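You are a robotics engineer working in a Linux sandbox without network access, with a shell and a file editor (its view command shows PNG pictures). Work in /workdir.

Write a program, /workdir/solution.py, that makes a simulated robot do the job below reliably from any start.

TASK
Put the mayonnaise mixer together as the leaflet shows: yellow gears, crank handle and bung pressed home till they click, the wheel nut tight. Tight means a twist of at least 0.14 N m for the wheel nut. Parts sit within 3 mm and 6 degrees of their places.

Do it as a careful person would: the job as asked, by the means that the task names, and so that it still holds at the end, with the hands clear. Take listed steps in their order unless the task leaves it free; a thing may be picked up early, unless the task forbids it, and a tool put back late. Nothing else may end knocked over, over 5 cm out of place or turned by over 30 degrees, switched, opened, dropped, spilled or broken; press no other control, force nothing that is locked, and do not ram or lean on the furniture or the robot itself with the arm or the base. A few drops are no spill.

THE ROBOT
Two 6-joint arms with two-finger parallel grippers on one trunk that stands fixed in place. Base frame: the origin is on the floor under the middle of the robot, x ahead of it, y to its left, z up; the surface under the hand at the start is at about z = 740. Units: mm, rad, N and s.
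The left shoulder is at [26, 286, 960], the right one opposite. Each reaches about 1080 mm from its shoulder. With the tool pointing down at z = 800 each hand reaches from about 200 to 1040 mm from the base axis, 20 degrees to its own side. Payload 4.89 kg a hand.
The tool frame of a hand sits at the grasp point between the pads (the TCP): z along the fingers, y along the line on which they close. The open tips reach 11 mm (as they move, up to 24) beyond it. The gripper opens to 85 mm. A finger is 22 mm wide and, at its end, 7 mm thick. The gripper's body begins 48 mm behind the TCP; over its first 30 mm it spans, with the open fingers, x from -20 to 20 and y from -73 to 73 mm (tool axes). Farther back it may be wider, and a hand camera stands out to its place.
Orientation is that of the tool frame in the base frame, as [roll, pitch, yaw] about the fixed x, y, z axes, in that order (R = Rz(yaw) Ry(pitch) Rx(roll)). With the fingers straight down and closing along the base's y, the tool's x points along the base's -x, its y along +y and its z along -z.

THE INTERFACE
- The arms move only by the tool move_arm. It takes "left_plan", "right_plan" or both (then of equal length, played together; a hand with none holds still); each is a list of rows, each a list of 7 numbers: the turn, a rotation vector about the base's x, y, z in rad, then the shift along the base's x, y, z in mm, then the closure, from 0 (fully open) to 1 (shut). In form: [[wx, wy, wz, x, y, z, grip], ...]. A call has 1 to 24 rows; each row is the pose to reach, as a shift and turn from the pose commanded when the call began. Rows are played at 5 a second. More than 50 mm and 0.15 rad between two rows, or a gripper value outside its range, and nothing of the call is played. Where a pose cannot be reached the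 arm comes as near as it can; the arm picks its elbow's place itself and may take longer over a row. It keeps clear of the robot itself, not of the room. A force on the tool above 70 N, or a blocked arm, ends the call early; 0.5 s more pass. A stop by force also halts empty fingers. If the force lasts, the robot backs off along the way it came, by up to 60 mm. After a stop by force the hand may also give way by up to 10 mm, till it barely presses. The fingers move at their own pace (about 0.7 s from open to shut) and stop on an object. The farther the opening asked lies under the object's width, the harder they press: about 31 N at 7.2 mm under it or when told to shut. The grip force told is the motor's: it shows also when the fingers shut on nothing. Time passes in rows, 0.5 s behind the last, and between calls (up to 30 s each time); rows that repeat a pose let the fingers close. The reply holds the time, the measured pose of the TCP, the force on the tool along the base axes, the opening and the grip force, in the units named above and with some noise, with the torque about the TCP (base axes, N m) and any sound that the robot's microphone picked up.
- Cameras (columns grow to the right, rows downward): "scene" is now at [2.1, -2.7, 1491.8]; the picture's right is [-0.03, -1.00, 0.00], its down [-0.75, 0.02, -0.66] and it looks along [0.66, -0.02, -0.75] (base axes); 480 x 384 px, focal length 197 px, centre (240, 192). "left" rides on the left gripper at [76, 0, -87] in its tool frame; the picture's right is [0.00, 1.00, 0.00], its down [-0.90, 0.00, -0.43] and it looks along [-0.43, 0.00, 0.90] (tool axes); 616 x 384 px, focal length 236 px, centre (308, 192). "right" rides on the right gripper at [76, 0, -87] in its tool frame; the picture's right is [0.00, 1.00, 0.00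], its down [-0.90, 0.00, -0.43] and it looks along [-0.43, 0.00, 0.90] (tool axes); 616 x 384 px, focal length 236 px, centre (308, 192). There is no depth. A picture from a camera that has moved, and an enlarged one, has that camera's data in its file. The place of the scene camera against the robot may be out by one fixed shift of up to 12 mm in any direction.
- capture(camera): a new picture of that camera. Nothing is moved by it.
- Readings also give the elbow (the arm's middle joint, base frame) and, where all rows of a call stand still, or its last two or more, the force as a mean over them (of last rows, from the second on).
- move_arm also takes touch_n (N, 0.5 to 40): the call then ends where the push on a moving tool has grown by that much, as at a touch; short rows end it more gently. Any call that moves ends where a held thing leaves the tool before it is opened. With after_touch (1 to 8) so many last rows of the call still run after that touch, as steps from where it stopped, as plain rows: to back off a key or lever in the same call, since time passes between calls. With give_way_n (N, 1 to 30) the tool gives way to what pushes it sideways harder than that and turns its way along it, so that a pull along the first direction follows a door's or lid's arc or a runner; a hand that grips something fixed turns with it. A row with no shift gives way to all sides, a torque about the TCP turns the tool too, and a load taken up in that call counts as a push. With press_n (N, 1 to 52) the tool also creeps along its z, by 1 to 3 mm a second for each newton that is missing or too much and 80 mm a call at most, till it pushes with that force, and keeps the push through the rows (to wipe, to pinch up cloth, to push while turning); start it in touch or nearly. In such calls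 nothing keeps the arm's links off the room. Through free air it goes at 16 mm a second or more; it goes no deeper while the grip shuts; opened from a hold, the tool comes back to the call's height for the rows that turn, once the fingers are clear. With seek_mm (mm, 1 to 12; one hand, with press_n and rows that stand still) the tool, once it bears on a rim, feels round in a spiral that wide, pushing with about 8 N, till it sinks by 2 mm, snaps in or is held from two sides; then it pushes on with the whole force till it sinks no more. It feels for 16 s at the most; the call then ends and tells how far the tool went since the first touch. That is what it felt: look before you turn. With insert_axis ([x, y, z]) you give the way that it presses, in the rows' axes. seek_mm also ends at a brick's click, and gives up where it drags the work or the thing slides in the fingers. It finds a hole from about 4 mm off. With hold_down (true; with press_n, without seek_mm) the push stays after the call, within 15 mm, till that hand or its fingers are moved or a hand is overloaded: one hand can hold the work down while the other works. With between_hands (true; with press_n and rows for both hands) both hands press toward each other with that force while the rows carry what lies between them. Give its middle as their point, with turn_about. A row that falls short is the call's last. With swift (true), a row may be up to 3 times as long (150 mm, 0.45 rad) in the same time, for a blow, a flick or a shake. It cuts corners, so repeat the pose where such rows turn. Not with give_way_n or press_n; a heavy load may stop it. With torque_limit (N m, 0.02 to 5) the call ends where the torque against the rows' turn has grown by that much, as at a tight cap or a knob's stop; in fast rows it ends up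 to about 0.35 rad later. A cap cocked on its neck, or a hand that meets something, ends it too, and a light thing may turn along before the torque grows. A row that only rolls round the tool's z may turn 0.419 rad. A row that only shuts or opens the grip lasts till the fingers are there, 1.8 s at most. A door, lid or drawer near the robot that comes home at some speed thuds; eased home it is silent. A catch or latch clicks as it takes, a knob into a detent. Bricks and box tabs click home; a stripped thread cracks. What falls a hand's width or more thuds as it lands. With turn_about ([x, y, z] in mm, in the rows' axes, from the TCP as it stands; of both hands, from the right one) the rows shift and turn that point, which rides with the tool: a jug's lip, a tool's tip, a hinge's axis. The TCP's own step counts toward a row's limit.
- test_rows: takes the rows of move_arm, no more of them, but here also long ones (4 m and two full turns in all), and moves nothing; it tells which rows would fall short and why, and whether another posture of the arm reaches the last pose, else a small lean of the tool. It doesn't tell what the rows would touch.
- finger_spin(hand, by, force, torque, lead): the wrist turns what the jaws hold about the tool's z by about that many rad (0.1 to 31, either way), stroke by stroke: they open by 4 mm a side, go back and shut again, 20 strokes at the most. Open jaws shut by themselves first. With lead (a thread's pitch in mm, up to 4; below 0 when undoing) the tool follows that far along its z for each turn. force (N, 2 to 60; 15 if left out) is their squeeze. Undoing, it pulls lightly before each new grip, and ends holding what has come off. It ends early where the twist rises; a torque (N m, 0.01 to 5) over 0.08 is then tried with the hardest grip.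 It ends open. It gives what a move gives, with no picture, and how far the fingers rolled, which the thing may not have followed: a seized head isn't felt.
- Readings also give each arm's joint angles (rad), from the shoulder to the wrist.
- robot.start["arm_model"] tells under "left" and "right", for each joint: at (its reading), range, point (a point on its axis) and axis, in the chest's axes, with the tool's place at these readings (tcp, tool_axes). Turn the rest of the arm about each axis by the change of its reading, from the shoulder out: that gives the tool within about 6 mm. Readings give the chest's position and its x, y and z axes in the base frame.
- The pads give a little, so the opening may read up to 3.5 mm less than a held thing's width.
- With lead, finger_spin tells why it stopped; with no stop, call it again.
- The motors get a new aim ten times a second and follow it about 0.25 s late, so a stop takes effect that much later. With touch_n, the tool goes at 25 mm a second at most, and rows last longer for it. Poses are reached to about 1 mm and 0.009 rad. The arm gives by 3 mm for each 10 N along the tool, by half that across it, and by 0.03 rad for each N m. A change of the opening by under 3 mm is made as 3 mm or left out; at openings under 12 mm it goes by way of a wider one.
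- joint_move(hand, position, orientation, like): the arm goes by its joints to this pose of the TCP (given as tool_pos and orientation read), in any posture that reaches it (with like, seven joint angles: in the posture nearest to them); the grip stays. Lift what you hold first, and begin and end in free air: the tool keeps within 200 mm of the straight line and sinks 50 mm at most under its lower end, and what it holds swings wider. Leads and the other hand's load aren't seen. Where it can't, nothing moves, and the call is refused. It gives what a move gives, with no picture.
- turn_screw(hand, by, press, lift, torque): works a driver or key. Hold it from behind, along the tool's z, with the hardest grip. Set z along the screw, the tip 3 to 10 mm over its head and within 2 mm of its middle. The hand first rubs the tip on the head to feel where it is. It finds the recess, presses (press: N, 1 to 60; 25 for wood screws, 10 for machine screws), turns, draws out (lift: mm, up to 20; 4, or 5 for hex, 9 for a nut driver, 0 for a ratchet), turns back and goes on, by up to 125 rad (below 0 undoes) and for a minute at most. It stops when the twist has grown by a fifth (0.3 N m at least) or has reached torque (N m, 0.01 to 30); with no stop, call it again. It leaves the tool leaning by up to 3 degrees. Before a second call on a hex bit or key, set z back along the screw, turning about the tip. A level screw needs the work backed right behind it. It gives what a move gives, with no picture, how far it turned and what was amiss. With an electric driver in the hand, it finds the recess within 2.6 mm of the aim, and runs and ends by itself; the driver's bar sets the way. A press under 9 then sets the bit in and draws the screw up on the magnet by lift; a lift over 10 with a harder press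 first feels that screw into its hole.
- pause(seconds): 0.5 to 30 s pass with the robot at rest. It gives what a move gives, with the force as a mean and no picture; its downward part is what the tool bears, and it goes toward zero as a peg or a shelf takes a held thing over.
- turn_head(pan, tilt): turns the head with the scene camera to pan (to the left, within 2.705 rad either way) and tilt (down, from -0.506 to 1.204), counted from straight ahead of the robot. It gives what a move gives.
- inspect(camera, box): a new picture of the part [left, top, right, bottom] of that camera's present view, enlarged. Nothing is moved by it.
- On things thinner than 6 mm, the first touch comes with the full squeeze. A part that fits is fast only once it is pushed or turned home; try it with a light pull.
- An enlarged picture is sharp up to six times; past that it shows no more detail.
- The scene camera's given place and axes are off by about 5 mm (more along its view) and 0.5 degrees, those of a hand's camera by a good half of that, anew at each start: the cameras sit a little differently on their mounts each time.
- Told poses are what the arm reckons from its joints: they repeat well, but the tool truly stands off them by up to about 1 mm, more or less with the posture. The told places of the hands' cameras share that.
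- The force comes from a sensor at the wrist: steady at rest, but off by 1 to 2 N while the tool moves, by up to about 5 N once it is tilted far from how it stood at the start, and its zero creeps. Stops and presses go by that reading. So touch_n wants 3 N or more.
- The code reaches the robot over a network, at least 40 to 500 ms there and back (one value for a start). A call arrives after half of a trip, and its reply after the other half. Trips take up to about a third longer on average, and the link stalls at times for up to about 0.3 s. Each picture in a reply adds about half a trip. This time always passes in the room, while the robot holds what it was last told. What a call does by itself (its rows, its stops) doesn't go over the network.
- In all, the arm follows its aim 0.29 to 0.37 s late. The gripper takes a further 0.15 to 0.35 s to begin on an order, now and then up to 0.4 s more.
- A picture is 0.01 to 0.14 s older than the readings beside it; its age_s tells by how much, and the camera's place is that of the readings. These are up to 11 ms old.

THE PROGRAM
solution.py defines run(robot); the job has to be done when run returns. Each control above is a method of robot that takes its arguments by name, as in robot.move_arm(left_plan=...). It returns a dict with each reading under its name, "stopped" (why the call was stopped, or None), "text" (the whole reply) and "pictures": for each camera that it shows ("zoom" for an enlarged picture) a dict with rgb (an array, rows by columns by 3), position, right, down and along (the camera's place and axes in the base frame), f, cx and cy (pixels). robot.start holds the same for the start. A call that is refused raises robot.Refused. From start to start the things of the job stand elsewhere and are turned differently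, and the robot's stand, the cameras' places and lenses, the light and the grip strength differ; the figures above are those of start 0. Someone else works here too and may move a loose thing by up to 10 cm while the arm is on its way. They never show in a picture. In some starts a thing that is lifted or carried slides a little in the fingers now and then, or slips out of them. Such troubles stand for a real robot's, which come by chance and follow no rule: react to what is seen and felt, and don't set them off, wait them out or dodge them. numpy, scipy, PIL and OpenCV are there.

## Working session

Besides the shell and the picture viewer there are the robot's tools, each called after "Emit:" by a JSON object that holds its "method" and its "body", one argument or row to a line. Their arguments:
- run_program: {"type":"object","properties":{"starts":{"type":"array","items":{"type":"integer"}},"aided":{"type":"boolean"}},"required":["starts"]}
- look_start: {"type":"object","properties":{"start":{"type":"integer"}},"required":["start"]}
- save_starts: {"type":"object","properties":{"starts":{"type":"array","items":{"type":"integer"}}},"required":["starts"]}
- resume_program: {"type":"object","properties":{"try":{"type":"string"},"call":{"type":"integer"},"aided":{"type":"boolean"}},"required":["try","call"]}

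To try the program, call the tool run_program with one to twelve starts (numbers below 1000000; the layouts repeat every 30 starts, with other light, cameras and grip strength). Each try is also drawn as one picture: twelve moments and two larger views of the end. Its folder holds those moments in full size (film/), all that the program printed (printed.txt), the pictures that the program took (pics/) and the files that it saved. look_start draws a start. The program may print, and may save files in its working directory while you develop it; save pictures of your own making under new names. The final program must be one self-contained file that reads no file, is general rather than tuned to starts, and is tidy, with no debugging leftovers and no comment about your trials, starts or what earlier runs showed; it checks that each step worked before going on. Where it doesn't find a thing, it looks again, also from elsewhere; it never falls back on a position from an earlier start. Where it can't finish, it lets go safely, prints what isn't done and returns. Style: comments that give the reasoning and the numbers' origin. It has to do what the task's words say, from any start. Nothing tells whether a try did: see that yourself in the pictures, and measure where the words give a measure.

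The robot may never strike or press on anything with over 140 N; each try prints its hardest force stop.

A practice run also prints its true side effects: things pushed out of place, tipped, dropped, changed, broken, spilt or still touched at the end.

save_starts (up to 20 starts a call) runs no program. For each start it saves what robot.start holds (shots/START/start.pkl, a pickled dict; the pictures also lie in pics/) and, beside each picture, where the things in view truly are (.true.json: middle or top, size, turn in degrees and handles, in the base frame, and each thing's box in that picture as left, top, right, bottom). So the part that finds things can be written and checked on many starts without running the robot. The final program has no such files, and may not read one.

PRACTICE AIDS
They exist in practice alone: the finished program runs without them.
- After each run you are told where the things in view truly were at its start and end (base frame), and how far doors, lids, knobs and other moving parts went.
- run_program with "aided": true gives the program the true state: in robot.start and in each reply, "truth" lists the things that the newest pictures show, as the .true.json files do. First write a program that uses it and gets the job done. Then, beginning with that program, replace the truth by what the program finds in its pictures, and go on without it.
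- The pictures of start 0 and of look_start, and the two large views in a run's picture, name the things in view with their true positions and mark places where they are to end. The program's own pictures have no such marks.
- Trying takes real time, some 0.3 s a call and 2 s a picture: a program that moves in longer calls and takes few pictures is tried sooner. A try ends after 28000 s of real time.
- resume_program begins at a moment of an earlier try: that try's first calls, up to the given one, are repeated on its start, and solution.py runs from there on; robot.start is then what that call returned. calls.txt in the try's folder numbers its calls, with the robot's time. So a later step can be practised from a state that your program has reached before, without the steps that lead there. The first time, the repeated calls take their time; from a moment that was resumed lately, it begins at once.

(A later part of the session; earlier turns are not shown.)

```bash
cd /workdir && ls && wc -l src/* && cat src/a_head.py src/b_solids.py src/c_parts.py
```

```text
dev
keep
pics
runs
shots
solution.py
src
start0
tmp
   78 src/a_head.py
  126 src/b_solids.py
  118 src/c_parts.py
  323 src/d_vision.py
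  151 src/e_hand.py
  562 src/f_job.py
   12 src/g_debug.py
 1370 total
"""Puts the mayonnaise mixer together in the order of its leaflet.

The left hand sets the two beaters and the lid, the right hand all the rest. Every part
is found by laying a solid model of it on the edges in the hand cameras' pictures. The
fits have about 1 mm of play, so each hand first calibrates its camera, looks once more
just before it grips, and measures how the part sits in its fingers before it sets it in.
A part is let go only when the depth reached shows that it is home.

Units: mm, rad, N. A pose is a 4 x 4 matrix; a part's origin is the middle of its foot.
"""
import itertools
from dataclasses import dataclass

import cv2
import numpy as np
from scipy.optimize import least_squares
from scipy.spatial.transform import Rotation

UP = np.array([0.0, 0.0, 1.0])


# ------------------------------------------------------------------ poses

def pose_of(position=(0, 0, 0), yaw=0.0, axes=None):
    pose = np.eye(4)
    pose[:3, :3] = turn([0, 0, yaw]) if axes is None else axes
    pose[:3, 3] = position
    return pose


def turn(vector):
    return Rotation.from_rotvec(vector).as_matrix()


def turn_between(start, end):
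    return Rotation.from_matrix(end[:3, :3] @ start[:3, :3].T).as_rotvec()


def apply(pose, points):
    return np.asarray(points, float) @ pose[:3, :3].T + pose[:3, 3]


def inverse(pose):
    return np.linalg.inv(pose)


def shifted(pose, shift):
    return pose_of(pose[:3, 3] + shift, axes=pose[:3, :3])


def moves_in(frame, steps):
    """Steps (three shifts, three turns) along and about the frame's axes, as moves in the base frame."""
    steps = np.asarray(steps, float)
    moves = np.tile(np.eye(4), steps.shape[:-1] + (1, 1))
    moves[..., :3, :3], moves[..., :3, 3] = turn(steps[..., 3:]), steps[..., :3]
    return frame @ moves @ inverse(frame)


def yaw_of(pose):
    return float(np.arctan2(pose[1, 0], pose[0, 0]))


def tilt_of(pose):
    return float(np.arccos(np.clip(pose[2, 2], -1, 1)))


def wrap(angle, period=2 * np.pi):
    return (angle + period / 2) % period - period / 2


def unit(vectors):
    return vectors / np.maximum(np.linalg.norm(vectors, axis=-1, keepdims=True), 1e-9)


def apart(a, b):
    """Level distance between two poses."""
    return float(np.linalg.norm(a[:2, 3] - b[:2, 3]))


# ------------------------------------------------------------------ solids
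# A solid tells which points lie inside it (for what hides what) and gives its edges as
# an eye sees them: rows of point and direction, one for every `gap` mm.

SKIN = 0.3  # solids count as this much smaller, so that they don't hide their own edges


def line(start, end, gap):
    start, end = np.asarray(start, float), np.asarray(end, float)
    count = max(1, round(np.linalg.norm(end - start) / gap))
    share = (np.arange(count)[:, None] + 0.5) / count
    return np.hstack([start + share * (end - start), np.tile(unit(end - start), (count, 1))])


def ring(x, y, radius, z, gap):
    angle = np.linspace(0, 2 * np.pi, max(12, round(2 * np.pi * radius / gap)), endpoint=False)
    cos, sin = np.cos(angle), np.sin(angle)
    return np.column_stack([x + radius * cos, y + radius * sin, 0 * cos + z, -sin, cos, 0 * cos])


class Lathe:
    """A turned solid. Outline and bore are (radius, height) corners from foot to top."""

    def __init__(self, outline, at=(0, 0), bore=()):
        self.outline, self.at, self.bore = np.array(outline, float), at, np.array(bore, float)
        self.rings = [*outline, *bore[-1:]]

    def inside(self, points):
        radius, z = np.hypot(points[..., 0] - self.at[0], points[..., 1] - self.at[1]), points[..., 2]
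        radii, heights = self.outline.T
        solid = (z > heights[0] + SKIN) & (z < heights[-1] - SKIN) & (radius < np.interp(z, heights, radii) - SKIN)
        if len(self.bore):
            solid &= radius > np.interp(z, self.bore[:, 1], self.bore[:, 0]) + SKIN
        return solid

    def edges(self, eye, gap):
        found = [ring(*self.at, radius, z, gap) for radius, z in self.rings]
        offset = eye[:2] - self.at
        for (r0, z0), (r1, z1) in zip(self.outline, self.outline[1:]):
            if z1 - z0 < 3:
                continue
            # A cone's flanks lie where the line of sight touches it.
            reach = (r0 + (r1 - r0) / (z1 - z0) * (eye[2] - z0)) / max(np.hypot(*offset), 1e-6)
            for side in (-1, 1) if abs(reach) < 0.95 else ():
                angle = np.arctan2(offset[1], offset[0]) + side * np.arccos(reach)
                way = np.array([np.cos(angle), np.sin(angle)])
                found.append(line([*(self.at + r0 * way), z0], [*(self.at + r1 * way), z1], gap))
        return found


class Block:
    """A box. Its edges are those of its top: the sides, up to the rounded corners, and the holes."""

    def __init__(self, low, high, corner=1.0, holes=()):
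        self.low, self.high = np.array(low, float), np.array(high, float)
        self.corner, self.holes = corner, holes

    def inside(self, points):
        return np.all((points > self.low + SKIN) & (points < self.high - SKIN), axis=-1)

    def distance(self, points):
        return np.linalg.norm(points - np.clip(points, self.low, self.high), axis=-1)

    def edges(self, eye, gap):
        (x0, y0, _), (x1, y1, z), cut = self.low, self.high, self.corner
        return ([line([x0 + cut, y, z], [x1 - cut, y, z], 2 * gap) for y in (y0, y1)]
                + [line([x, y0 + cut, z], [x, y1 - cut, z], 2 * gap) for x in (x0, x1)]
                + [ring(x, y, radius, z, gap) for x, y, radius in self.holes])


class Glass(Block):
    """A box that hides nothing."""

    def inside(self, points):
        return np.zeros(points.shape[:-1], bool)


class Teeth:
    """Gear teeth, one of them along x; flank gives (radius, half width) from root to tip."""

    def __init__(self, count, flank, top):
        self.pitch, self.flank, self.top = 2 * np.pi / count, np.array(flank, float), top
        outline = [(r, -w) for r, w in flank] + [(r, w) for r, w in flank[::-1]]
        tooth = np.vstack([line([*a, top], [*b, top], 1.6) for a, b in zip(outline, outline[1:])])
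        turns = [turn([0, 0, k * self.pitch]).T for k in range(count)]
        self.samples = np.vstack([np.hstack([tooth[:, :3] @ t, tooth[:, 3:] @ t]) for t in turns])

    def inside(self, points):
        radius, z = np.hypot(points[..., 0], points[..., 1]), points[..., 2]
        across = radius * np.abs(wrap(np.arctan2(points[..., 1], points[..., 0]), self.pitch))
        return (z > 0) & (z < self.top - SKIN) & (across < np.interp(radius, *self.flank.T, right=0) - SKIN)

    def edges(self, eye, gap):
        return [self.samples]


class Wires:
    """Four wire hoops round a shaft; path gives a hoop's middle line as (radius, height)."""

    def __init__(self, path, radius):
        self.radius = radius
        self.hoops = [np.array([[r * c, r * s, z] for r, z in path]) for c, s in ((1, 0), (0, 1), (-1, 0), (0, -1))]

    def inside(self, points):
        return np.zeros(points.shape[:-1], bool)

    def edges(self, eye, gap):
        found = []
        for hoop in self.hoops:
            for start, end in zip(hoop, hoop[1:]):
                along = unit(end - start)
                across = self.radius * unit(np.cross(along, eye - start))
                found += [line(start + 2 * along + side, end - 2 * along + side, gap) for side in (across, -across)]
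        return found


def hidden(points, eye, bodies):
    """Which of the points one of the bodies, each given as (solids, pose), hides from the eye."""
    steps = np.cumsum(np.linspace(0.5, 2.5, 90))  # to 135 mm; finest where a thing hides its own edges
    ways, blocked = unit(eye - points), np.zeros(len(points), bool)
    for solids, pose in (body for body in bodies if body[0]):
        starts, local_ways = apply(inverse(pose), points[~blocked]), ways[~blocked] @ pose[:3, :3]
        rays = (starts[:, None] + local_ways[:, None] * steps[:, None]).astype(np.float32)
        blocked[~blocked] = np.any([solid.inside(rays).any(axis=1) for solid in solids], axis=0)
    return blocked


# ------------------------------------------------------------------ the kit
# The sizes are measured in close-up pictures, to about 0.2 mm; the places are the leaflet's.

TABLE = 740.0
TRAY = TABLE + 4
SOCKETS = (-34.0, 8.0)  # along the jar; the lid has its shaft holes over them
POST, PIN = 59.0, 22.6  # the wheel's post on the lid, the handle's pin on the wheel
BUNG_HOLE, DRIPPER_HOLE = (-55.0, -28.0), (-55.0, 28.0)
GEAR_PITCH, WHEEL_PITCH = 2 * np.pi / 14, 2 * np.pi / 20


@dataclass(eq=False)
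class Kind:
    """One sort of part."""
    name: str
    solids: list
    paint: dict             # colour: points at the part that show it
    least: float            # its edges agree at least this well where it is there, and half as well where not
    size: tuple             # its radius and height
    grip: tuple = ()        # where the fingertips go
    width: float = 0.0      # between the pads there
    skew: float = np.pi     # how far the pads may stand askew of the part's x axis
    period: float = 0.0     # the turn that brings it back onto itself; 0 if it is round
    likeness: float = 0.0   # the turn after which it looks nearly the same
    holder: tuple = ()      # what it stands in, in the tray
    floor: float = TRAY     # the height of its foot there
    entry: float = 0.0      # how far above its seat it first meets its mate
    snug: float = 0.0       # how far above its seat its click fit may begin to bind; 0 if it has none

    @property
    def large(self):
        """Whether it is one of the box-like things, which show well enough without enlarging."""
        return self.likeness >= np.pi


def spots(xs, ys, zs):
    return np.array(list(itertools.product(xs, ys, zs)), float)


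def round_about(radius, z, count=12):
    return np.array([(radius * np.cos(a), radius * np.sin(a), z) for a in np.arange(count) * 2 * np.pi / count])


JAR = Kind("jar",
           [Glass((-80, -55, 0), (80, 55, 7), corner=6), Glass((-72, -47.3, 0), (72, 47.3, 93), corner=10)]
           + [Lathe([(8.9, 16), (8.9, 36)], at=(x, 0), bore=[(4.5, 33), (6.6, 36)]) for x in SOCKETS],
           {"cool": spots((-55, -13, 30, 55), (-25, 25), [12]), "dark": spots(SOCKETS, (-5, 5), [30])},
           least=0.5, size=(85, 93), period=2 * np.pi, likeness=np.pi, floor=TABLE)
BEATER = Kind("beater",
              [Lathe([(2.5, 0), (3.9, 2), (3.9, 85.7), (2.9, 86.5), (2.9, 101), (1.9, 103)]),
               Wires([(4, 24.5), (16.8, 29.2), (16.8, 53.7), (4, 64)], 0.95)],
              {"busy": np.vstack([round_about(16.8, z, 4) for z in (30, 42, 53)] + [[(0, 0, 101)]]), "bare": round_about(40, 20)},
              least=0.33, size=(19, 103), grip=(0, 0, 68), width=8, period=np.pi / 2, likeness=np.pi / 2,
              holder=[Lathe([(8.5, 0), (8.5, 17.5)])], entry=20)
LID = Kind("lid",
           [Block((-76, -51, 8), (76, 51, 14),
                  holes=[(x, 0, 4.5) for x in SOCKETS] + [(*BUNG_HOLE, 6.1), (*DRIPPER_HOLE, 5.2)]),
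            Block((-22, -49.3, 14), (18, -40.3, 34), corner=2),
            Lathe([(9, 14), (9, 16), (4.8, 16), (4.8, 35.3), (3, 37.5), (3, 45.7), (2.2, 47)], at=(POST, 0))],
           {"pale": spots((-68, -15, 30, 68), (-42, -15, 15, 42), [14])},
           least=0.6, size=(80, 47), grip=(-2, -44.8, 16.5), width=8, skew=0, period=2 * np.pi, likeness=np.pi, entry=25)
GEAR = Kind("yellow gear",
            [Lathe([(17.3, 0), (17.3, 7.8), (10, 7.8), (10, 20.4), (9, 22)]),
             Teeth(14, [(17.4, 1.9), (21, 1.7), (23, 0.7)], 7.8)],
            {"yellow": spots((-10, 0, 10), (-10, 0, 10), [8])},
            least=0.4, size=(23, 22), grip=(0, 0, 10), width=20, period=GEAR_PITCH, likeness=GEAR_PITCH, entry=16, snug=3)
WHEEL = Kind("crank wheel",
             [Lathe([(26.3, 0), (26.3, 7.8), (10.9, 7.8), (10.9, 20)], bore=[(5.4, 0), (5.4, 20)]),
              Teeth(20, [(26.4, 1.85), (30, 1.65), (32, 0.7)], 7.8),
              Lathe([(4.3, 8), (4.3, 11.4), (2.75, 11.4), (2.75, 21), (2, 22)], at=(PIN, 0))],
             {"red": spots((-15, 0, 15), (-15, 15), [8])},
             least=0.4, size=(32, 22), grip=(0, 0, 10), width=22, skew=0.4, period=2 * np.pi, likeness=WHEEL_PITCH, entry=31)
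NUT = Kind("wheel nut",
           [Lathe([(11.6, 0), (11.6, 13.6), (10.7, 15)])],
           {"busy": round_about(11.3, 13), "bare": np.vstack([round_about(21, 7), round_about(4, 15, 4)])},
           least=0.31, size=(12, 15), grip=(0, 0, 6), width=23, entry=2.5)
HANDLE = Kind("crank handle",
              [Lathe([(7.9, 0), (7.8, 12.3), (8.75, 27.8), (6, 33)])],
              {"dark": spots((-3, 3), (-3, 3), (6, 18, 30))},
              least=0.55, size=(9, 33), grip=(0, 0, 16), width=17.5, entry=10, snug=3)
BUNG = Kind("bung",
            [Lathe([(3.5, 0), (5.9, 2.2), (5.9, 10.2), (9, 10.2), (9, 26.5), (8, 28)])],
            {"blue": spots((-4, 4), (-4, 4), (20, 27))},
            least=0.5, size=(11, 28), grip=(0, 0, 15), width=18, holder=[Lathe([(11, 0), (11, 10)])], entry=10, snug=11)
DRIPPER = Kind("dripper",
               [Lathe([(3, 0), (4.8, 1.4), (4.8, 12), (9, 12), (9, 28), (22, 44.4), (22, 62)],
                      bore=[(3, 28), (19, 44), (19, 62)])],
               {"green": spots((-12, 0, 12), (-12, 0, 12), [56])},
               least=0.55, size=(22, 62), grip=(0, 0, 45), width=44, holder=[Lathe([(10, 0), (10, 12)])], entry=12)
NEEDLE = Kind("needle",
              [Lathe([(1, 0), (2.1, 1.8), (2.1, 19.8), (5.1, 19.8), (5.1, 22.8), (2.1, 22.8), (2.1, 61.3), (7, 61.3),
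                      (7, 74.4), (6, 76)])],
              {"dark": spots((-2, 2), (-2, 2), [3]), "grey": spots((-3, 3), (-3, 3), [72])},
              least=0.5, size=(7, 76), grip=(0, 0, 60), width=14, holder=[Lathe([(7.1, -2), (7.1, 19.6)])], floor=TRAY + 2, entry=20)
GEAR_TRAY = Kind("tray", [Glass((-118, -163, 0), (118, 163, 26), corner=20)],
                 {"grey": spots((-105, 105), (-50, 0, 50), [4])},
                 least=0.4, size=(0, 26), period=np.pi, likeness=np.pi, floor=TABLE)


def fingertip(opening):
    """How far the tips reach beyond the TCP: they swing on an arc, from 24 mm when shut to 11 when open."""
    return 24 - 76 + np.sqrt(76 ** 2 - (opening / 2) ** 2)


def gripper(opening):
    """The gripper in the tool frame: on either side a finger, its link and half of the body."""
    tip, half = fingertip(opening), opening / 2 - 0.7  # the pads sink into what they hold
    solids = []
    for x, near, far, top, end in ((11.3, 0, 8.2, tip - 38, tip), (9, 7, 16.7, tip - 38, tip - 3),
                                   (20, 0, 75, -120, tip - 36)):
        solids += [Block((-x, half + near, top), (x, half + far, end)),
                   Block((-x, -half - far, top), (x, -half - near, end))]
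    return solids


WRIST = Block((-45, -45, -200), (105, 45, -62))  # room for the wrist and the camera, in the tool frame
```

```bash
cd /workdir && cat src/d_vision.py
```

```text
# ------------------------------------------------------------------ pictures

class View:
    """A hand camera's picture, with the place of that camera and of its gripper."""

    def __init__(self, picture, mount, tool, opening):
        self.rgb = np.asarray(picture["rgb"], np.float32)
        self.f, self.centre = picture["f"], np.array([picture["cx"], picture["cy"]]) - 0.5
        axes = np.column_stack([picture[key] for key in ("right", "down", "along")])
        self.told = pose_of(picture["position"], axes=Rotation.from_matrix(axes).as_matrix())
        self.camera = self.told @ mount
        self.gripper, self.tips = (gripper(opening), tool), apply(tool, [0, 0, fingertip(opening)])
        self.smooth = cv2.GaussianBlur(self.rgb, (0, 0), 0.8)
        self.fields, self.colours = {}, {}
        self.blind = np.zeros(self.rgb.shape[:2], np.uint8)
        for block in self.gripper[0]:
            corners = spots(*zip(np.maximum(block.low - 2, [-99, -99, -60]), block.high + 2))
            cv2.fillConvexPoly(self.blind, cv2.convexHull(self.project(apply(tool, corners)).astype(np.int32)), 1)

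    @property
    def eye(self):
        return self.camera[:3, 3]

    def project(self, points):
        local = (points - self.eye) @ self.camera[:3, :3]
        return self.centre + self.f * local[..., :2] / np.maximum(local[..., 2:], 1.0)

    def shows(self, points):
        """Whether the points lie within the picture and, if they are below the fingertips, not behind the gripper."""
        pixels = self.project(points)
        within = np.all((pixels > 3) & (pixels < np.array(self.blind.shape[::-1]) - 4), axis=-1)
        return within & ((self.read(self.blind, pixels) == 0) | (points[..., 2] > self.tips[2] - 30))

    def scale(self, point):
        """Pixels for each mm at that point."""
        return self.f / max((point - self.eye) @ self.camera[:3, 2], 1.0)

    def read(self, image, pixels):
        column = np.clip(np.rint(pixels[..., 0]).astype(int), 0, image.shape[1] - 1)
        row = np.clip(np.rint(pixels[..., 1]).astype(int), 0, image.shape[0] - 1)
        return image[row, column]

    def coloured(self, colour, points):
        """The share of the points (last axis but one) that show this colour.

        Ratios of the channels don't change with the light's strength; the bounds lie midway
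        between the parts and the wood or the grey trays, with room for a colour cast of 0.1.
        """
        if not self.colours:
            red, green, blue = np.moveaxis(np.log(self.smooth + 4), 2, 0)
            red, blue = red - green, blue - green
            light = self.smooth.mean(axis=2)
            light /= cv2.blur(light, (101, 101)) + 1
            grey = (np.abs(red) < 0.16) & (np.abs(blue) < 0.35)
            busy = cv2.GaussianBlur(np.abs(self.edge_field(0)) ** 2, (0, 0), 1.2 * self.scale(points.reshape(-1, 3)[0]))
            self.colours = {"busy": busy > 0.12, "bare": (busy < 0.12) & grey,
                            "yellow": (blue < -0.7) & (red > 0) & (red < 0.55), "red": red > 0.6,
                            "blue": blue - red > 0.28, "green": (red < -0.27) & (blue < -0.25),
                            "cool": red < 0.08, "grey": grey, "pale": grey & (light > 0.85),
                            "dark": (light < 0.75) & (np.abs(red) < 0.25) & (np.abs(blue) < 0.3)}
        return (self.read(self.colours[colour], self.project(points)) & self.shows(points)).mean(axis=-1)

    def edge_field(self, slack):
        """At each pixel the edge's doubled angle as a complex number, of size 1 for a clear edge.

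        Contrast counts against the brightness nearby, so that shade and sun weigh alike, and
        grain of any direction averages out. Edges are widened by `slack` pixels.
        """
        slack = round(2 * slack) / 2 if slack >= 0.75 else 0
        if 0 not in self.fields:
            image = cv2.GaussianBlur(self.rgb, (0, 0), 1.1)
            level = cv2.GaussianBlur(self.rgb.mean(axis=2), (0, 0), 3)[..., None] + 25
            slope = (cv2.Sobel(image, cv2.CV_32F, 1, 0) + 1j * cv2.Sobel(image, cv2.CV_32F, 0, 1)) / (8 * level)
            field = (slope ** 2).mean(axis=2)
            self.fields[0] = field / (np.abs(field) + 0.016 ** 2)  # 1.6 % a pixel is twice the grain
        if slack not in self.fields:
            real, imaginary = (cv2.GaussianBlur(np.ascontiguousarray(part), (0, 0), slack)
                               for part in (self.fields[0].real, self.fields[0].imag))
            field = (real + 1j * imaginary) * np.hypot(1, slack / 1.8)
            self.fields[slack] = field / np.maximum(np.abs(field), 1)
        return self.fields[slack]

    def edges_of(self, bodies, others=(), gap=1.2):
        """Those edges of the bodies that this picture should show: points and directions, in the base frame."""
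        points, along = edges_from(self.eye, bodies, gap)
        keep = self.shows(points)
        keep[keep] = ~hidden(points[keep], self.eye, [self.gripper, *bodies, *others])
        return points[keep], along[keep]

    def normals(self, points, along):
        way = unit(self.project(points + 0.1 * along) - self.project(points))
        return way[..., ::-1] * [1, -1]

    def agreement(self, points, along, slack):
        """How well edges of the picture lie on these (1: all do); leading axes hold rival poses."""
        normal = self.normals(points, along)
        wanted = (normal[..., 0] - 1j * normal[..., 1]) ** 2
        return ((self.read(self.edge_field(slack), self.project(points)) * wanted).real * self.shows(points)).mean(axis=-1)

    def misfits(self, points, along, reach):
        """For each point: the offset in pixels to the best edge within reach, that edge's weight,
        and the pixels that the point goes toward it for each mm along the base axes."""
        pixels, normal = self.project(points), self.normals(points, along)
        offsets = np.arange(-np.ceil(reach) - 1.5, np.ceil(reach) + 1.6, 0.5)
        profile = 0
        for aside in (-1.5, 0, 1.5):
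            places = (pixels + aside * normal[:, ::-1] * [1, -1])[:, None] + offsets[:, None] * normal[:, None]
            profile = profile + cv2.remap(self.smooth, places.astype(np.float32), None, cv2.INTER_CUBIC,
                                          borderMode=cv2.BORDER_REPLICATE) / 3
        slope = np.sqrt(((profile[:, 2:] - profile[:, :-2]) ** 2).mean(axis=2))
        slope /= profile.mean(axis=(1, 2))[:, None] + 25
        before, peak, after, offsets = slope[:, :-2], slope[:, 1:-1], slope[:, 2:], offsets[2:-2]
        strength = np.where((peak >= before) & (peak > after), peak ** 2 / (peak ** 2 + 0.03 ** 2), 0)
        best = np.arange(len(points)), (strength * np.exp(-(offsets / reach) ** 2)).argmax(axis=1)
        bend = np.minimum(before[best] - 2 * peak[best] + after[best], -1e-9)
        offset = offsets[best[1]] + 0.25 * np.clip((before[best] - after[best]) / bend, -1, 1)
        gain = np.stack([((self.project(points + step) - self.project(points - step)) * normal).sum(axis=1)
                         for step in 0.5 * np.eye(3)], axis=1)
        return offset, strength[best] / (1 + (offset / (0.4 * reach)) ** 2), gain


def edges_from(eye, bodies, gap):
    """The bodies' edges as points and directions, about `gap` apart as the eye sees them."""
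    points, along = [], []
    for solids, pose in bodies:
        local = np.vstack([edge for solid in solids for edge in solid.edges(apply(inverse(pose), eye), gap)])
        points.append(apply(pose, local[:, :3]))
        along.append(local[:, 3:] @ pose[:3, :3].T)
    points, along = np.vstack(points), np.vstack(along)
    seen_length = np.cumsum(np.linalg.norm(np.cross(along, unit(eye - points)), axis=1))
    keep = np.diff(np.floor(seen_length), prepend=-1) > 0
    return points[keep], along[keep]


def carried(moves, points, along):
    """Edges after a move, or after each of many."""
    turns = np.swapaxes(moves[..., :3, :3], -1, -2)
    return points @ turns + moves[..., None, :3, 3], along @ turns


def moved(move, bodies):
    return [(solids, move @ pose) for solids, pose in bodies]


def thinned(points, along, count):
    keep = np.unique(np.linspace(0, len(points) - 1, count).astype(int))
    return points[keep], along[keep]


# ------------------------------------------------------------------ finding things

FEWEST_EDGES = 25  # with fewer edge points in sight a thing counts as not seen


def scan(view, points, along, frame, leeway):
    """The best step on ever finer grids, along those axes where the edges may be off by over 1 mm."""
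    points, along = thinned(points, along, 300)
    squares = (apply(inverse(frame), points) ** 2).mean(axis=0)
    lever = np.concatenate([np.ones(3), np.sqrt(squares.sum() - squares)])
    step, span = np.zeros(6), leeway * lever
    while (span > 1).any():
        wide = span > 1
        pitch = max(0.6, (np.prod(2 * span[wide]) / 2500) ** (1 / wide.sum()))
        counts = (span / pitch).astype(int) * wide
        trials = step + np.array(list(itertools.product(*(range(-n, n + 1) for n in counts)))) * pitch / lever
        slack = 0.55 * pitch * view.scale(points.mean(axis=0))
        scores = np.concatenate([view.agreement(*carried(moves_in(frame, trials[k:k + 100]), points, along), slack)
                                 for k in range(0, len(trials), 100)])  # in batches, to spare memory
        step = trials[np.argmax(scores - 0.01 * ((trials / leeway) ** 2).sum(axis=1))]
        span = np.minimum(span, pitch if counts.any() else 0)
    return step


def locate(views, bodies, frame, leeway, others=()):
    """The move that lays the bodies on their edges in the views, and how well they agree in the last view.

    The leeway tells how far they may be off, along and about the frame's axes (two standard deviations).
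    """
    leeway = np.maximum(leeway, 1e-5)
    points, along = views[-1].edges_of(bodies, others)
    if len(points) < FEWEST_EDGES:
        return np.eye(4), 0.0
    step = scan(views[-1], points, along, frame, leeway)
    move = moves_in(frame, step)
    sights = [(view, *carried(inverse(move), *view.edges_of(moved(move, bodies), others))) for view in views]
    if len(sights[-1][1]) < FEWEST_EDGES:
        return np.eye(4), 0.0
    for reach in (1.3, 1.0, 0.7, 0.7, 0.7):
        stiffness, pull = np.diag(4 / leeway ** 2), -4 * step / leeway ** 2
        for view, points, along in (sight for sight in sights if len(sight[1])):
            points, along = carried(move, points, along)
            scale = view.scale(points.mean(axis=0))
            offset, weight, gain = view.misfits(points, along, max(2.0, reach * scale))
            # An edge is good to 0.2 mm and 0.4 pixels, and ten neighbouring points err alike.
            weight = weight / (10 * ((0.2 * scale) ** 2 + 0.4 ** 2))
            pivot = (move @ frame)[:3, 3]
            levers = np.hstack([gain @ frame[:3, :3], np.cross(points - pivot, gain) @ frame[:3, :3]])
            stiffness += levers.T @ (levers * weight[:, None])
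            pull += levers.T @ (weight * offset)
        step = step + np.linalg.solve(stiffness, pull)
        move = moves_in(frame, step)
    view, points, along = sights[-1]
    points, along = carried(move, points, along)
    return move, float(view.agreement(points, along, 0.25 * view.scale(points.mean(axis=0))))


def paintwork(view, kind, poses):
    """How far the picture has the kind's colours where it would have them at each of these poses."""
    return np.min([view.coloured(colour, carried(poses, points, points)[0])
                    for colour, points in kind.paint.items()], axis=0)


def truest_turn(view, kind, pose, others=()):
    """Of the turns at which the thing looks nearly the same, the one that the view speaks for.

    Each edge point speaks for a turn or against it, so that one which merely puts its telling
    feature out of sight gains nothing. Where the view doesn't tell, the pose stays as it is.
    """
    rivals = [pose @ pose_of(yaw=yaw) for yaw in np.arange(0, kind.period - 0.01, kind.likeness)]
    edges = [view.edges_of([(kind.solids, rival)], others) for rival in rivals]
    counts = np.array([len(points) for points, _ in edges])
    if counts.min() < FEWEST_EDGES:
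        return pose
    evidence = (np.array([view.agreement(*edge, 1) for edge in edges]) - 0.3) * counts / counts.max()
    evidence += [0.2 * paintwork(view, kind, rival) for rival in rivals]
    evidence[0] += 0.04  # the wheel's pin, the least such feature, counts 0.08; chance up to 0.03
    EVIDENCE[:] = [evidence]  #D
    return rivals[evidence.argmax()]


def standing(view, kind, guess, reach, others=()):
    """The pose of a thing that stands upright within reach of the guess, and how well its edges agree."""
    pose, score, solids = guess, 0.0, [*kind.solids, *kind.holder]
    for spin in (0.25 if kind.large else kind.likeness / 2, kind.likeness / 20):
        move, score = locate([view], [(solids, pose)], pose, (reach, reach, 0, 0, 0, spin), others)
        pose, reach = move @ pose, 1.0
        if score and kind.period > kind.likeness:
            pose = truest_turn(view, kind, pose, others)
    return pose, score


def search(view, kind, centre, span, taken=(), others=()):
    """Where things of this kind may stand within span of the centre: (merit, pose), the likeliest first.

    Places with the wrong colours drop out at once, and so do those taken, given as (middle, radius).
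    """
    solids, yaws = [*kind.solids, *kind.holder], [0.0]
    pitch = 4.0 if kind.large else 2.0
    if kind.likeness > 1:
        yaws = np.arange(0, kind.period, 0.09 if pitch > 2 else 0.2)
    else:  # fine teeth would want too many turns; the round body alone will do
        solids = [solid for solid in solids if isinstance(solid, Lathe) and solid.at == (0, 0)]
    tile = 64  # over this width the outline that the eye sees hardly changes
    inner = spots(*[np.arange(0, tile, pitch) - tile / 2] * 2, [0])
    steps = np.arange(-np.ceil(span / tile - 0.5), np.ceil(span / tile - 0.5) + 1) * tile
    rough = []
    for middle in spots(centre[0] + steps, centre[1] + steps, [kind.floor]):
        places = middle + inner
        for place, radius in taken:
            places = places[np.linalg.norm(places[:, :2] - place, axis=1) > radius]
        for yaw in yaws if view.shows(places).any() else ():
            poses = np.tile(pose_of(yaw=yaw), (len(places), 1, 1))
            poses[:, :3, 3] = places
            paint = paintwork(view, kind, poses)
            if paint.max() > 0.55:
                poses, paint, eye = poses[paint > 0.55], paint[paint > 0.55], apply(inverse(pose_of(middle, yaw)), view.eye)
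                points, along = thinned(*edges_from(eye, [(solids, np.eye(4))], 2.0), 150)
                seen = ~hidden(points, eye, [(solids, np.eye(4))])
                merit = 0.3 * paint + view.agreement(*carried(poses, points[seen], along[seen]),
                                                     0.55 * pitch * view.scale(middle))
                rough.append((merit.max(), poses[merit.argmax()]))
    found = []
    for _, guess in distinct(rough)[:4]:
        pose, score = standing(view, kind, guess, pitch + 1, others)
        points = edges_from(view.eye, [(solids, pose)], 4.0)[0]
        in_sight = np.mean(view.shows(points) & ~hidden(points, view.eye, others))
        found.append((score * np.sqrt(in_sight) + 0.3 * paintwork(view, kind, pose), pose))
    return distinct(found)


def distinct(finds):
    """Of finds (merit, pose) the best at each place, in order of merit."""
    kept = []
    for merit, pose in sorted(finds, key=lambda find: -find[0]):
        if all(apart(pose, other) > 15 for _, other in kept):
            kept.append((merit, pose))
    return kept


def true_mount(views, bodies, frame, others=()):
    """How the camera truly sits against its told place, from views of something that stood still.

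    A wrong mount puts the thing elsewhere in each view; the right one makes them all agree.
    Gives the mount, the move of the bodies and the largest misfit of a view, in mm.
    """
    def take(values):  # the mount counts in units of the errors that the task states: 3 mm and 0.3 degrees
        mount = moves_in(np.eye(4), values[:6] * [3, 3, 3, 0.005, 0.005, 0.005])
        for view in views:
            view.camera = view.told @ mount
        return mount, moves_in(frame, [values[6], values[7], 0, 0, 0, values[8] / 60])

    def misfits(values):
        move = take(values)[1]
        return [((view.project(apply(move, points)) - pixels) * normal).sum(axis=1) for view, points, pixels, normal in marks]

    values = np.zeros(9)
    for leeways in ([(16, 16, 0, 0, 0, 0.05), (2, 2, 9, 0, 0, 0.01)], [(1, 1, 1, 0, 0, 0.01)]):
        marks = []
        for view in views:
            move = take(values)[1]
            for leeway in leeways:
                move = locate([view], moved(move, bodies), move @ frame, leeway, others)[0] @ move
            points, along = view.edges_of(moved(move, bodies), others)
            if len(points) < FEWEST_EDGES:
                return np.eye(4), np.eye(4), np.inf
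            offset, weight, _ = view.misfits(points, along, 2.5)
            normal = view.normals(points, along)
            marks.append((view, apply(inverse(move), points), view.project(points) + normal * offset[:, None],
                          normal * np.sqrt(weight)[:, None] / view.scale(frame[:3, 3])))
        values = least_squares(lambda trial: np.concatenate([*misfits(trial), 2 * trial[:6]]), values).x
    return *take(values), max(float(np.sqrt(np.mean(misfit ** 2))) for misfit in misfits(values))
```

```bash
cd /workdir && cat src/e_hand.py src/g_debug.py dev/build.py
```

```text
# ------------------------------------------------------------------ the hands

DOWN = pose_of(axes=np.diag([-1.0, 1.0, -1.0]))
WIDE = 85.0
MOST_HEADING = 2.3  # the wrist turns 3.05 rad either way, and the arm's own swing takes up to 0.7 of that


class Trouble(Exception):
    """The job can't go on."""


class Slipped(Exception):
    """What a hand held has left its fingers."""


def pointing_down(position, heading=0.0):
    """A tool pose; at heading 0 the fingers close along y and the camera is on the robot's side."""
    return pose_of(position, heading) @ DOWN


def heading_of(tool):
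    return yaw_of(tool @ DOWN)


class Hand:
    """One arm with its gripper and camera."""

    def __init__(self, robot, side):
        self.robot, self.side = robot, side
        self.mount = np.eye(4)  # the camera's true place against its told one
        self.clicked = False
        self.load = None  # the thing in its fingers
        self.take(robot.start)
        self.closure = float(np.clip(1 - self.opening / WIDE, 0, 1))
        self.lens = View(robot.start["pictures"][side], self.mount, self.pose, self.opening)
        self.lens_place = inverse(self.pose) @ self.lens.told

    def take(self, reply):
        self.pose = pose_of(reply[self.side + "_tool_pos"],
                            axes=Rotation.from_euler("xyz", reply[self.side + "_orientation"]).as_matrix())
        self.opening, self.stopped = reply[self.side + "_width"], reply["stopped"]
        self.clicked |= "snap" in reply["text"]
        self.reply = reply  #D
        if (self.stopped and "force on the tool changed" not in self.stopped) or "heard" in reply["text"]: log("    !", self.side, (self.stopped or "")[:170], [x for x in reply["text"].split("\n") if "heard" in x], self.pose[:3, 3], self.opening, "t", reply["time_s"])  #D
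        if self.load:
            self.load.pose = self.pose @ self.load.held
            if self.opening < self.load.kind.width - 5:  # the pads give 3.5 mm at most
                self.load = None
                raise Slipped("a part slipped out of the fingers")

    def play(self, steps, **options):
        """Plays steps (turn, shift); tells whether they ran to their end."""
        rows = [[*map(float, step), self.closure] for step in steps]
        self.take(self.robot.move_arm(**{self.side + "_plan": rows}, **options))
        return not self.stopped

    def shift(self, way, twist=(0, 0, 0), pace=40.0, **options):
        """Goes this far, at `pace` mm a row, and comes to rest; tells whether it got there."""
        whole = np.concatenate([twist, way])
        count = int(max(1, np.ceil(np.linalg.norm(way) / pace), np.ceil(np.linalg.norm(twist) / 0.13)))
        for done in range(0, count, 23):
            steps = [whole * (k + 1) / count for k in range(min(23, count - done))]
            if not self.play(steps + steps[-1:], **options):
                return False
        return True

    def move(self, goal, **options):
        return self.shift(goal[:3, 3] - self.pose[:3, 3], turn_between(self.pose, goal), **options)

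    def rise(self, way):
        """Straight up: gently out of whatever it is in, then briskly."""
        self.shift(min(way, 25) * UP, pace=8)
        if way > 25:
            self.shift((way - 25) * UP)

    def travel(self, goal, height):
        """Up to that height at least, across, and over the goal; the wrist turns by way of heading 0."""
        if self.pose[2, 3] < height - 3:
            self.shift((height - self.pose[2, 3]) * UP)
        legs = [shifted(goal, max(0.0, height - goal[2, 3]) * UP)]
        start, end = heading_of(self.pose), heading_of(goal)
        if abs(end - start) > 2.5:
            legs.insert(0, pointing_down((self.pose[:3, 3] + legs[0][:3, 3]) / 2, (start + end) / 2))
        for leg in legs:
            if not self.move(leg) and not self.move(leg, pace=20, touch_n=10):
                raise Trouble(f"the {self.side} arm was stopped on its way: {self.stopped}")

    def steer(self, point, goal, heights):
        """Brings a point of the tool frame down to these heights over the goal in turn; tells whether it met nothing.

        The joints have about 0.5 mm of slack. Mending the miss only while going down keeps that
        slack on one side, and mending it in part keeps the tool from swinging to and fro.
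        """
        for height in heights:
            miss = goal + height * UP - apply(self.pose, point)
            if np.hypot(*miss[:2]) < 1.5:
                miss[:2] *= 0.7
            if not self.shift(miss, pace=5, touch_n=6):
                return False
        return True

    def feel_down(self, way):
        """Down till it touches, by this much at most. The first 6 mm, where a rim may be met, are the
        slowest, since a stop takes a quarter of a second."""
        if self.shift(-6 * UP, pace=1.5, touch_n=4) and way > 6:
            self.shift((6 - way) * UP, pace=3, touch_n=4)

    def open(self, opening):
        self.closure = float(np.clip(1 - opening / WIDE, 0, 1))
        self.load = None
        self.play([np.zeros(6)])

    def press(self, force):
        """Pushes along the fingers for about two seconds."""
        self.play([np.zeros(6)] * 12, press_n=force)

    def spin(self, angle, torque):
        """Turns what is between the fingers along a thread of 1 mm; gives how far they rolled."""
        self.load = None
        reply = self.robot.finger_spin(hand=self.side, by=angle, force=20, torque=torque, lead=float(np.sign(angle)))
        self.take(reply)
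        log("  spin", self.pose[:3, 3], round(heading_of(self.pose), 2), reply["fingers rolled"], self.opening, reply[self.side + "_wrist_torque"])  #D
        return abs(reply["fingers rolled"])

    def look(self, point=None, size=0.0):
        """The camera's view, or an enlarged one that is `size` mm high at the point."""
        if point is None:
            reply = self.robot.capture(camera=self.side)
        else:
            self.lens.camera = self.pose @ self.lens_place @ self.mount
            whole = np.array(self.lens.blind.shape[::-1])
            half = whole / 2 * np.clip(size * self.lens.scale(point) / whole[1], 1 / 6, 1)
            middle = np.clip(self.lens.project(point), half, whole - half)
            box = [round(float(edge)) for edge in (*(middle - half), *(middle + half))]
            reply = self.robot.inspect(camera=self.side, box=box)
        self.clicked |= "snap" in reply["text"]
        view = View(reply["pictures"][self.side if point is None else "zoom"], self.mount, self.pose, self.opening)
        keep_view(view, reply["pictures"][self.side if point is None else "zoom"], self)  #D
        if "heard" in reply["text"]: log("    ! look", reply["text"][-80:])  #D
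        return view

    def look_at_grip(self, kind):
        below = fingertip(kind.width) + kind.grip[2] - kind.size[1] / 2
        return self.look(apply(self.pose, [0, 0, below]), 55 + max(kind.size[0], 0.45 * kind.size[1]))

    @property
    def pads(self):
        """The frame between the ends of the pads, where a part can pivot."""
        return self.pose @ pose_of([0, 0, fingertip(self.opening) - 8])
import pickle  #D
np.set_printoptions(precision=2, suppress=True, linewidth=200, legacy="1.25")  #D
VIEWS = []  #D
def log(*a):  #D
    with open("log.txt", "a") as f: print(*a, file=f)  #D
def keep_view(view, picture, hand):  #D
    VIEWS.append(dict(pic={k: v for k, v in picture.items() if k != "rgb"}, tool=hand.pose, opening=hand.opening, mount=hand.mount, load=hand.load and (hand.load.kind.name, hand.load.held), things=[(t.kind.name, t.pose, t.seated) for t in JOB[0].things]))  #D
    log("    #%d" % (len(VIEWS) - 1))  #D
def save_views():  #D
    pickle.dump(VIEWS, open("views.pkl", "wb"))  #D
EVIDENCE = []  #D
JOB = []  #D
import glob,sys
s=''.join(open(f).read() for f in sorted(glob.glob('/workdir/src/*.py')))
open('/workdir/dev/sol.py','w').write(s)
if sys.argv[0].endswith('build.py'):
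    if 'final' in sys.argv: s=''.join(l for l in s.splitlines(True) if not l.rstrip().endswith('#D'))
    compile(s,'solution.py','exec'); open('/workdir/solution.py','w').write(s)
```

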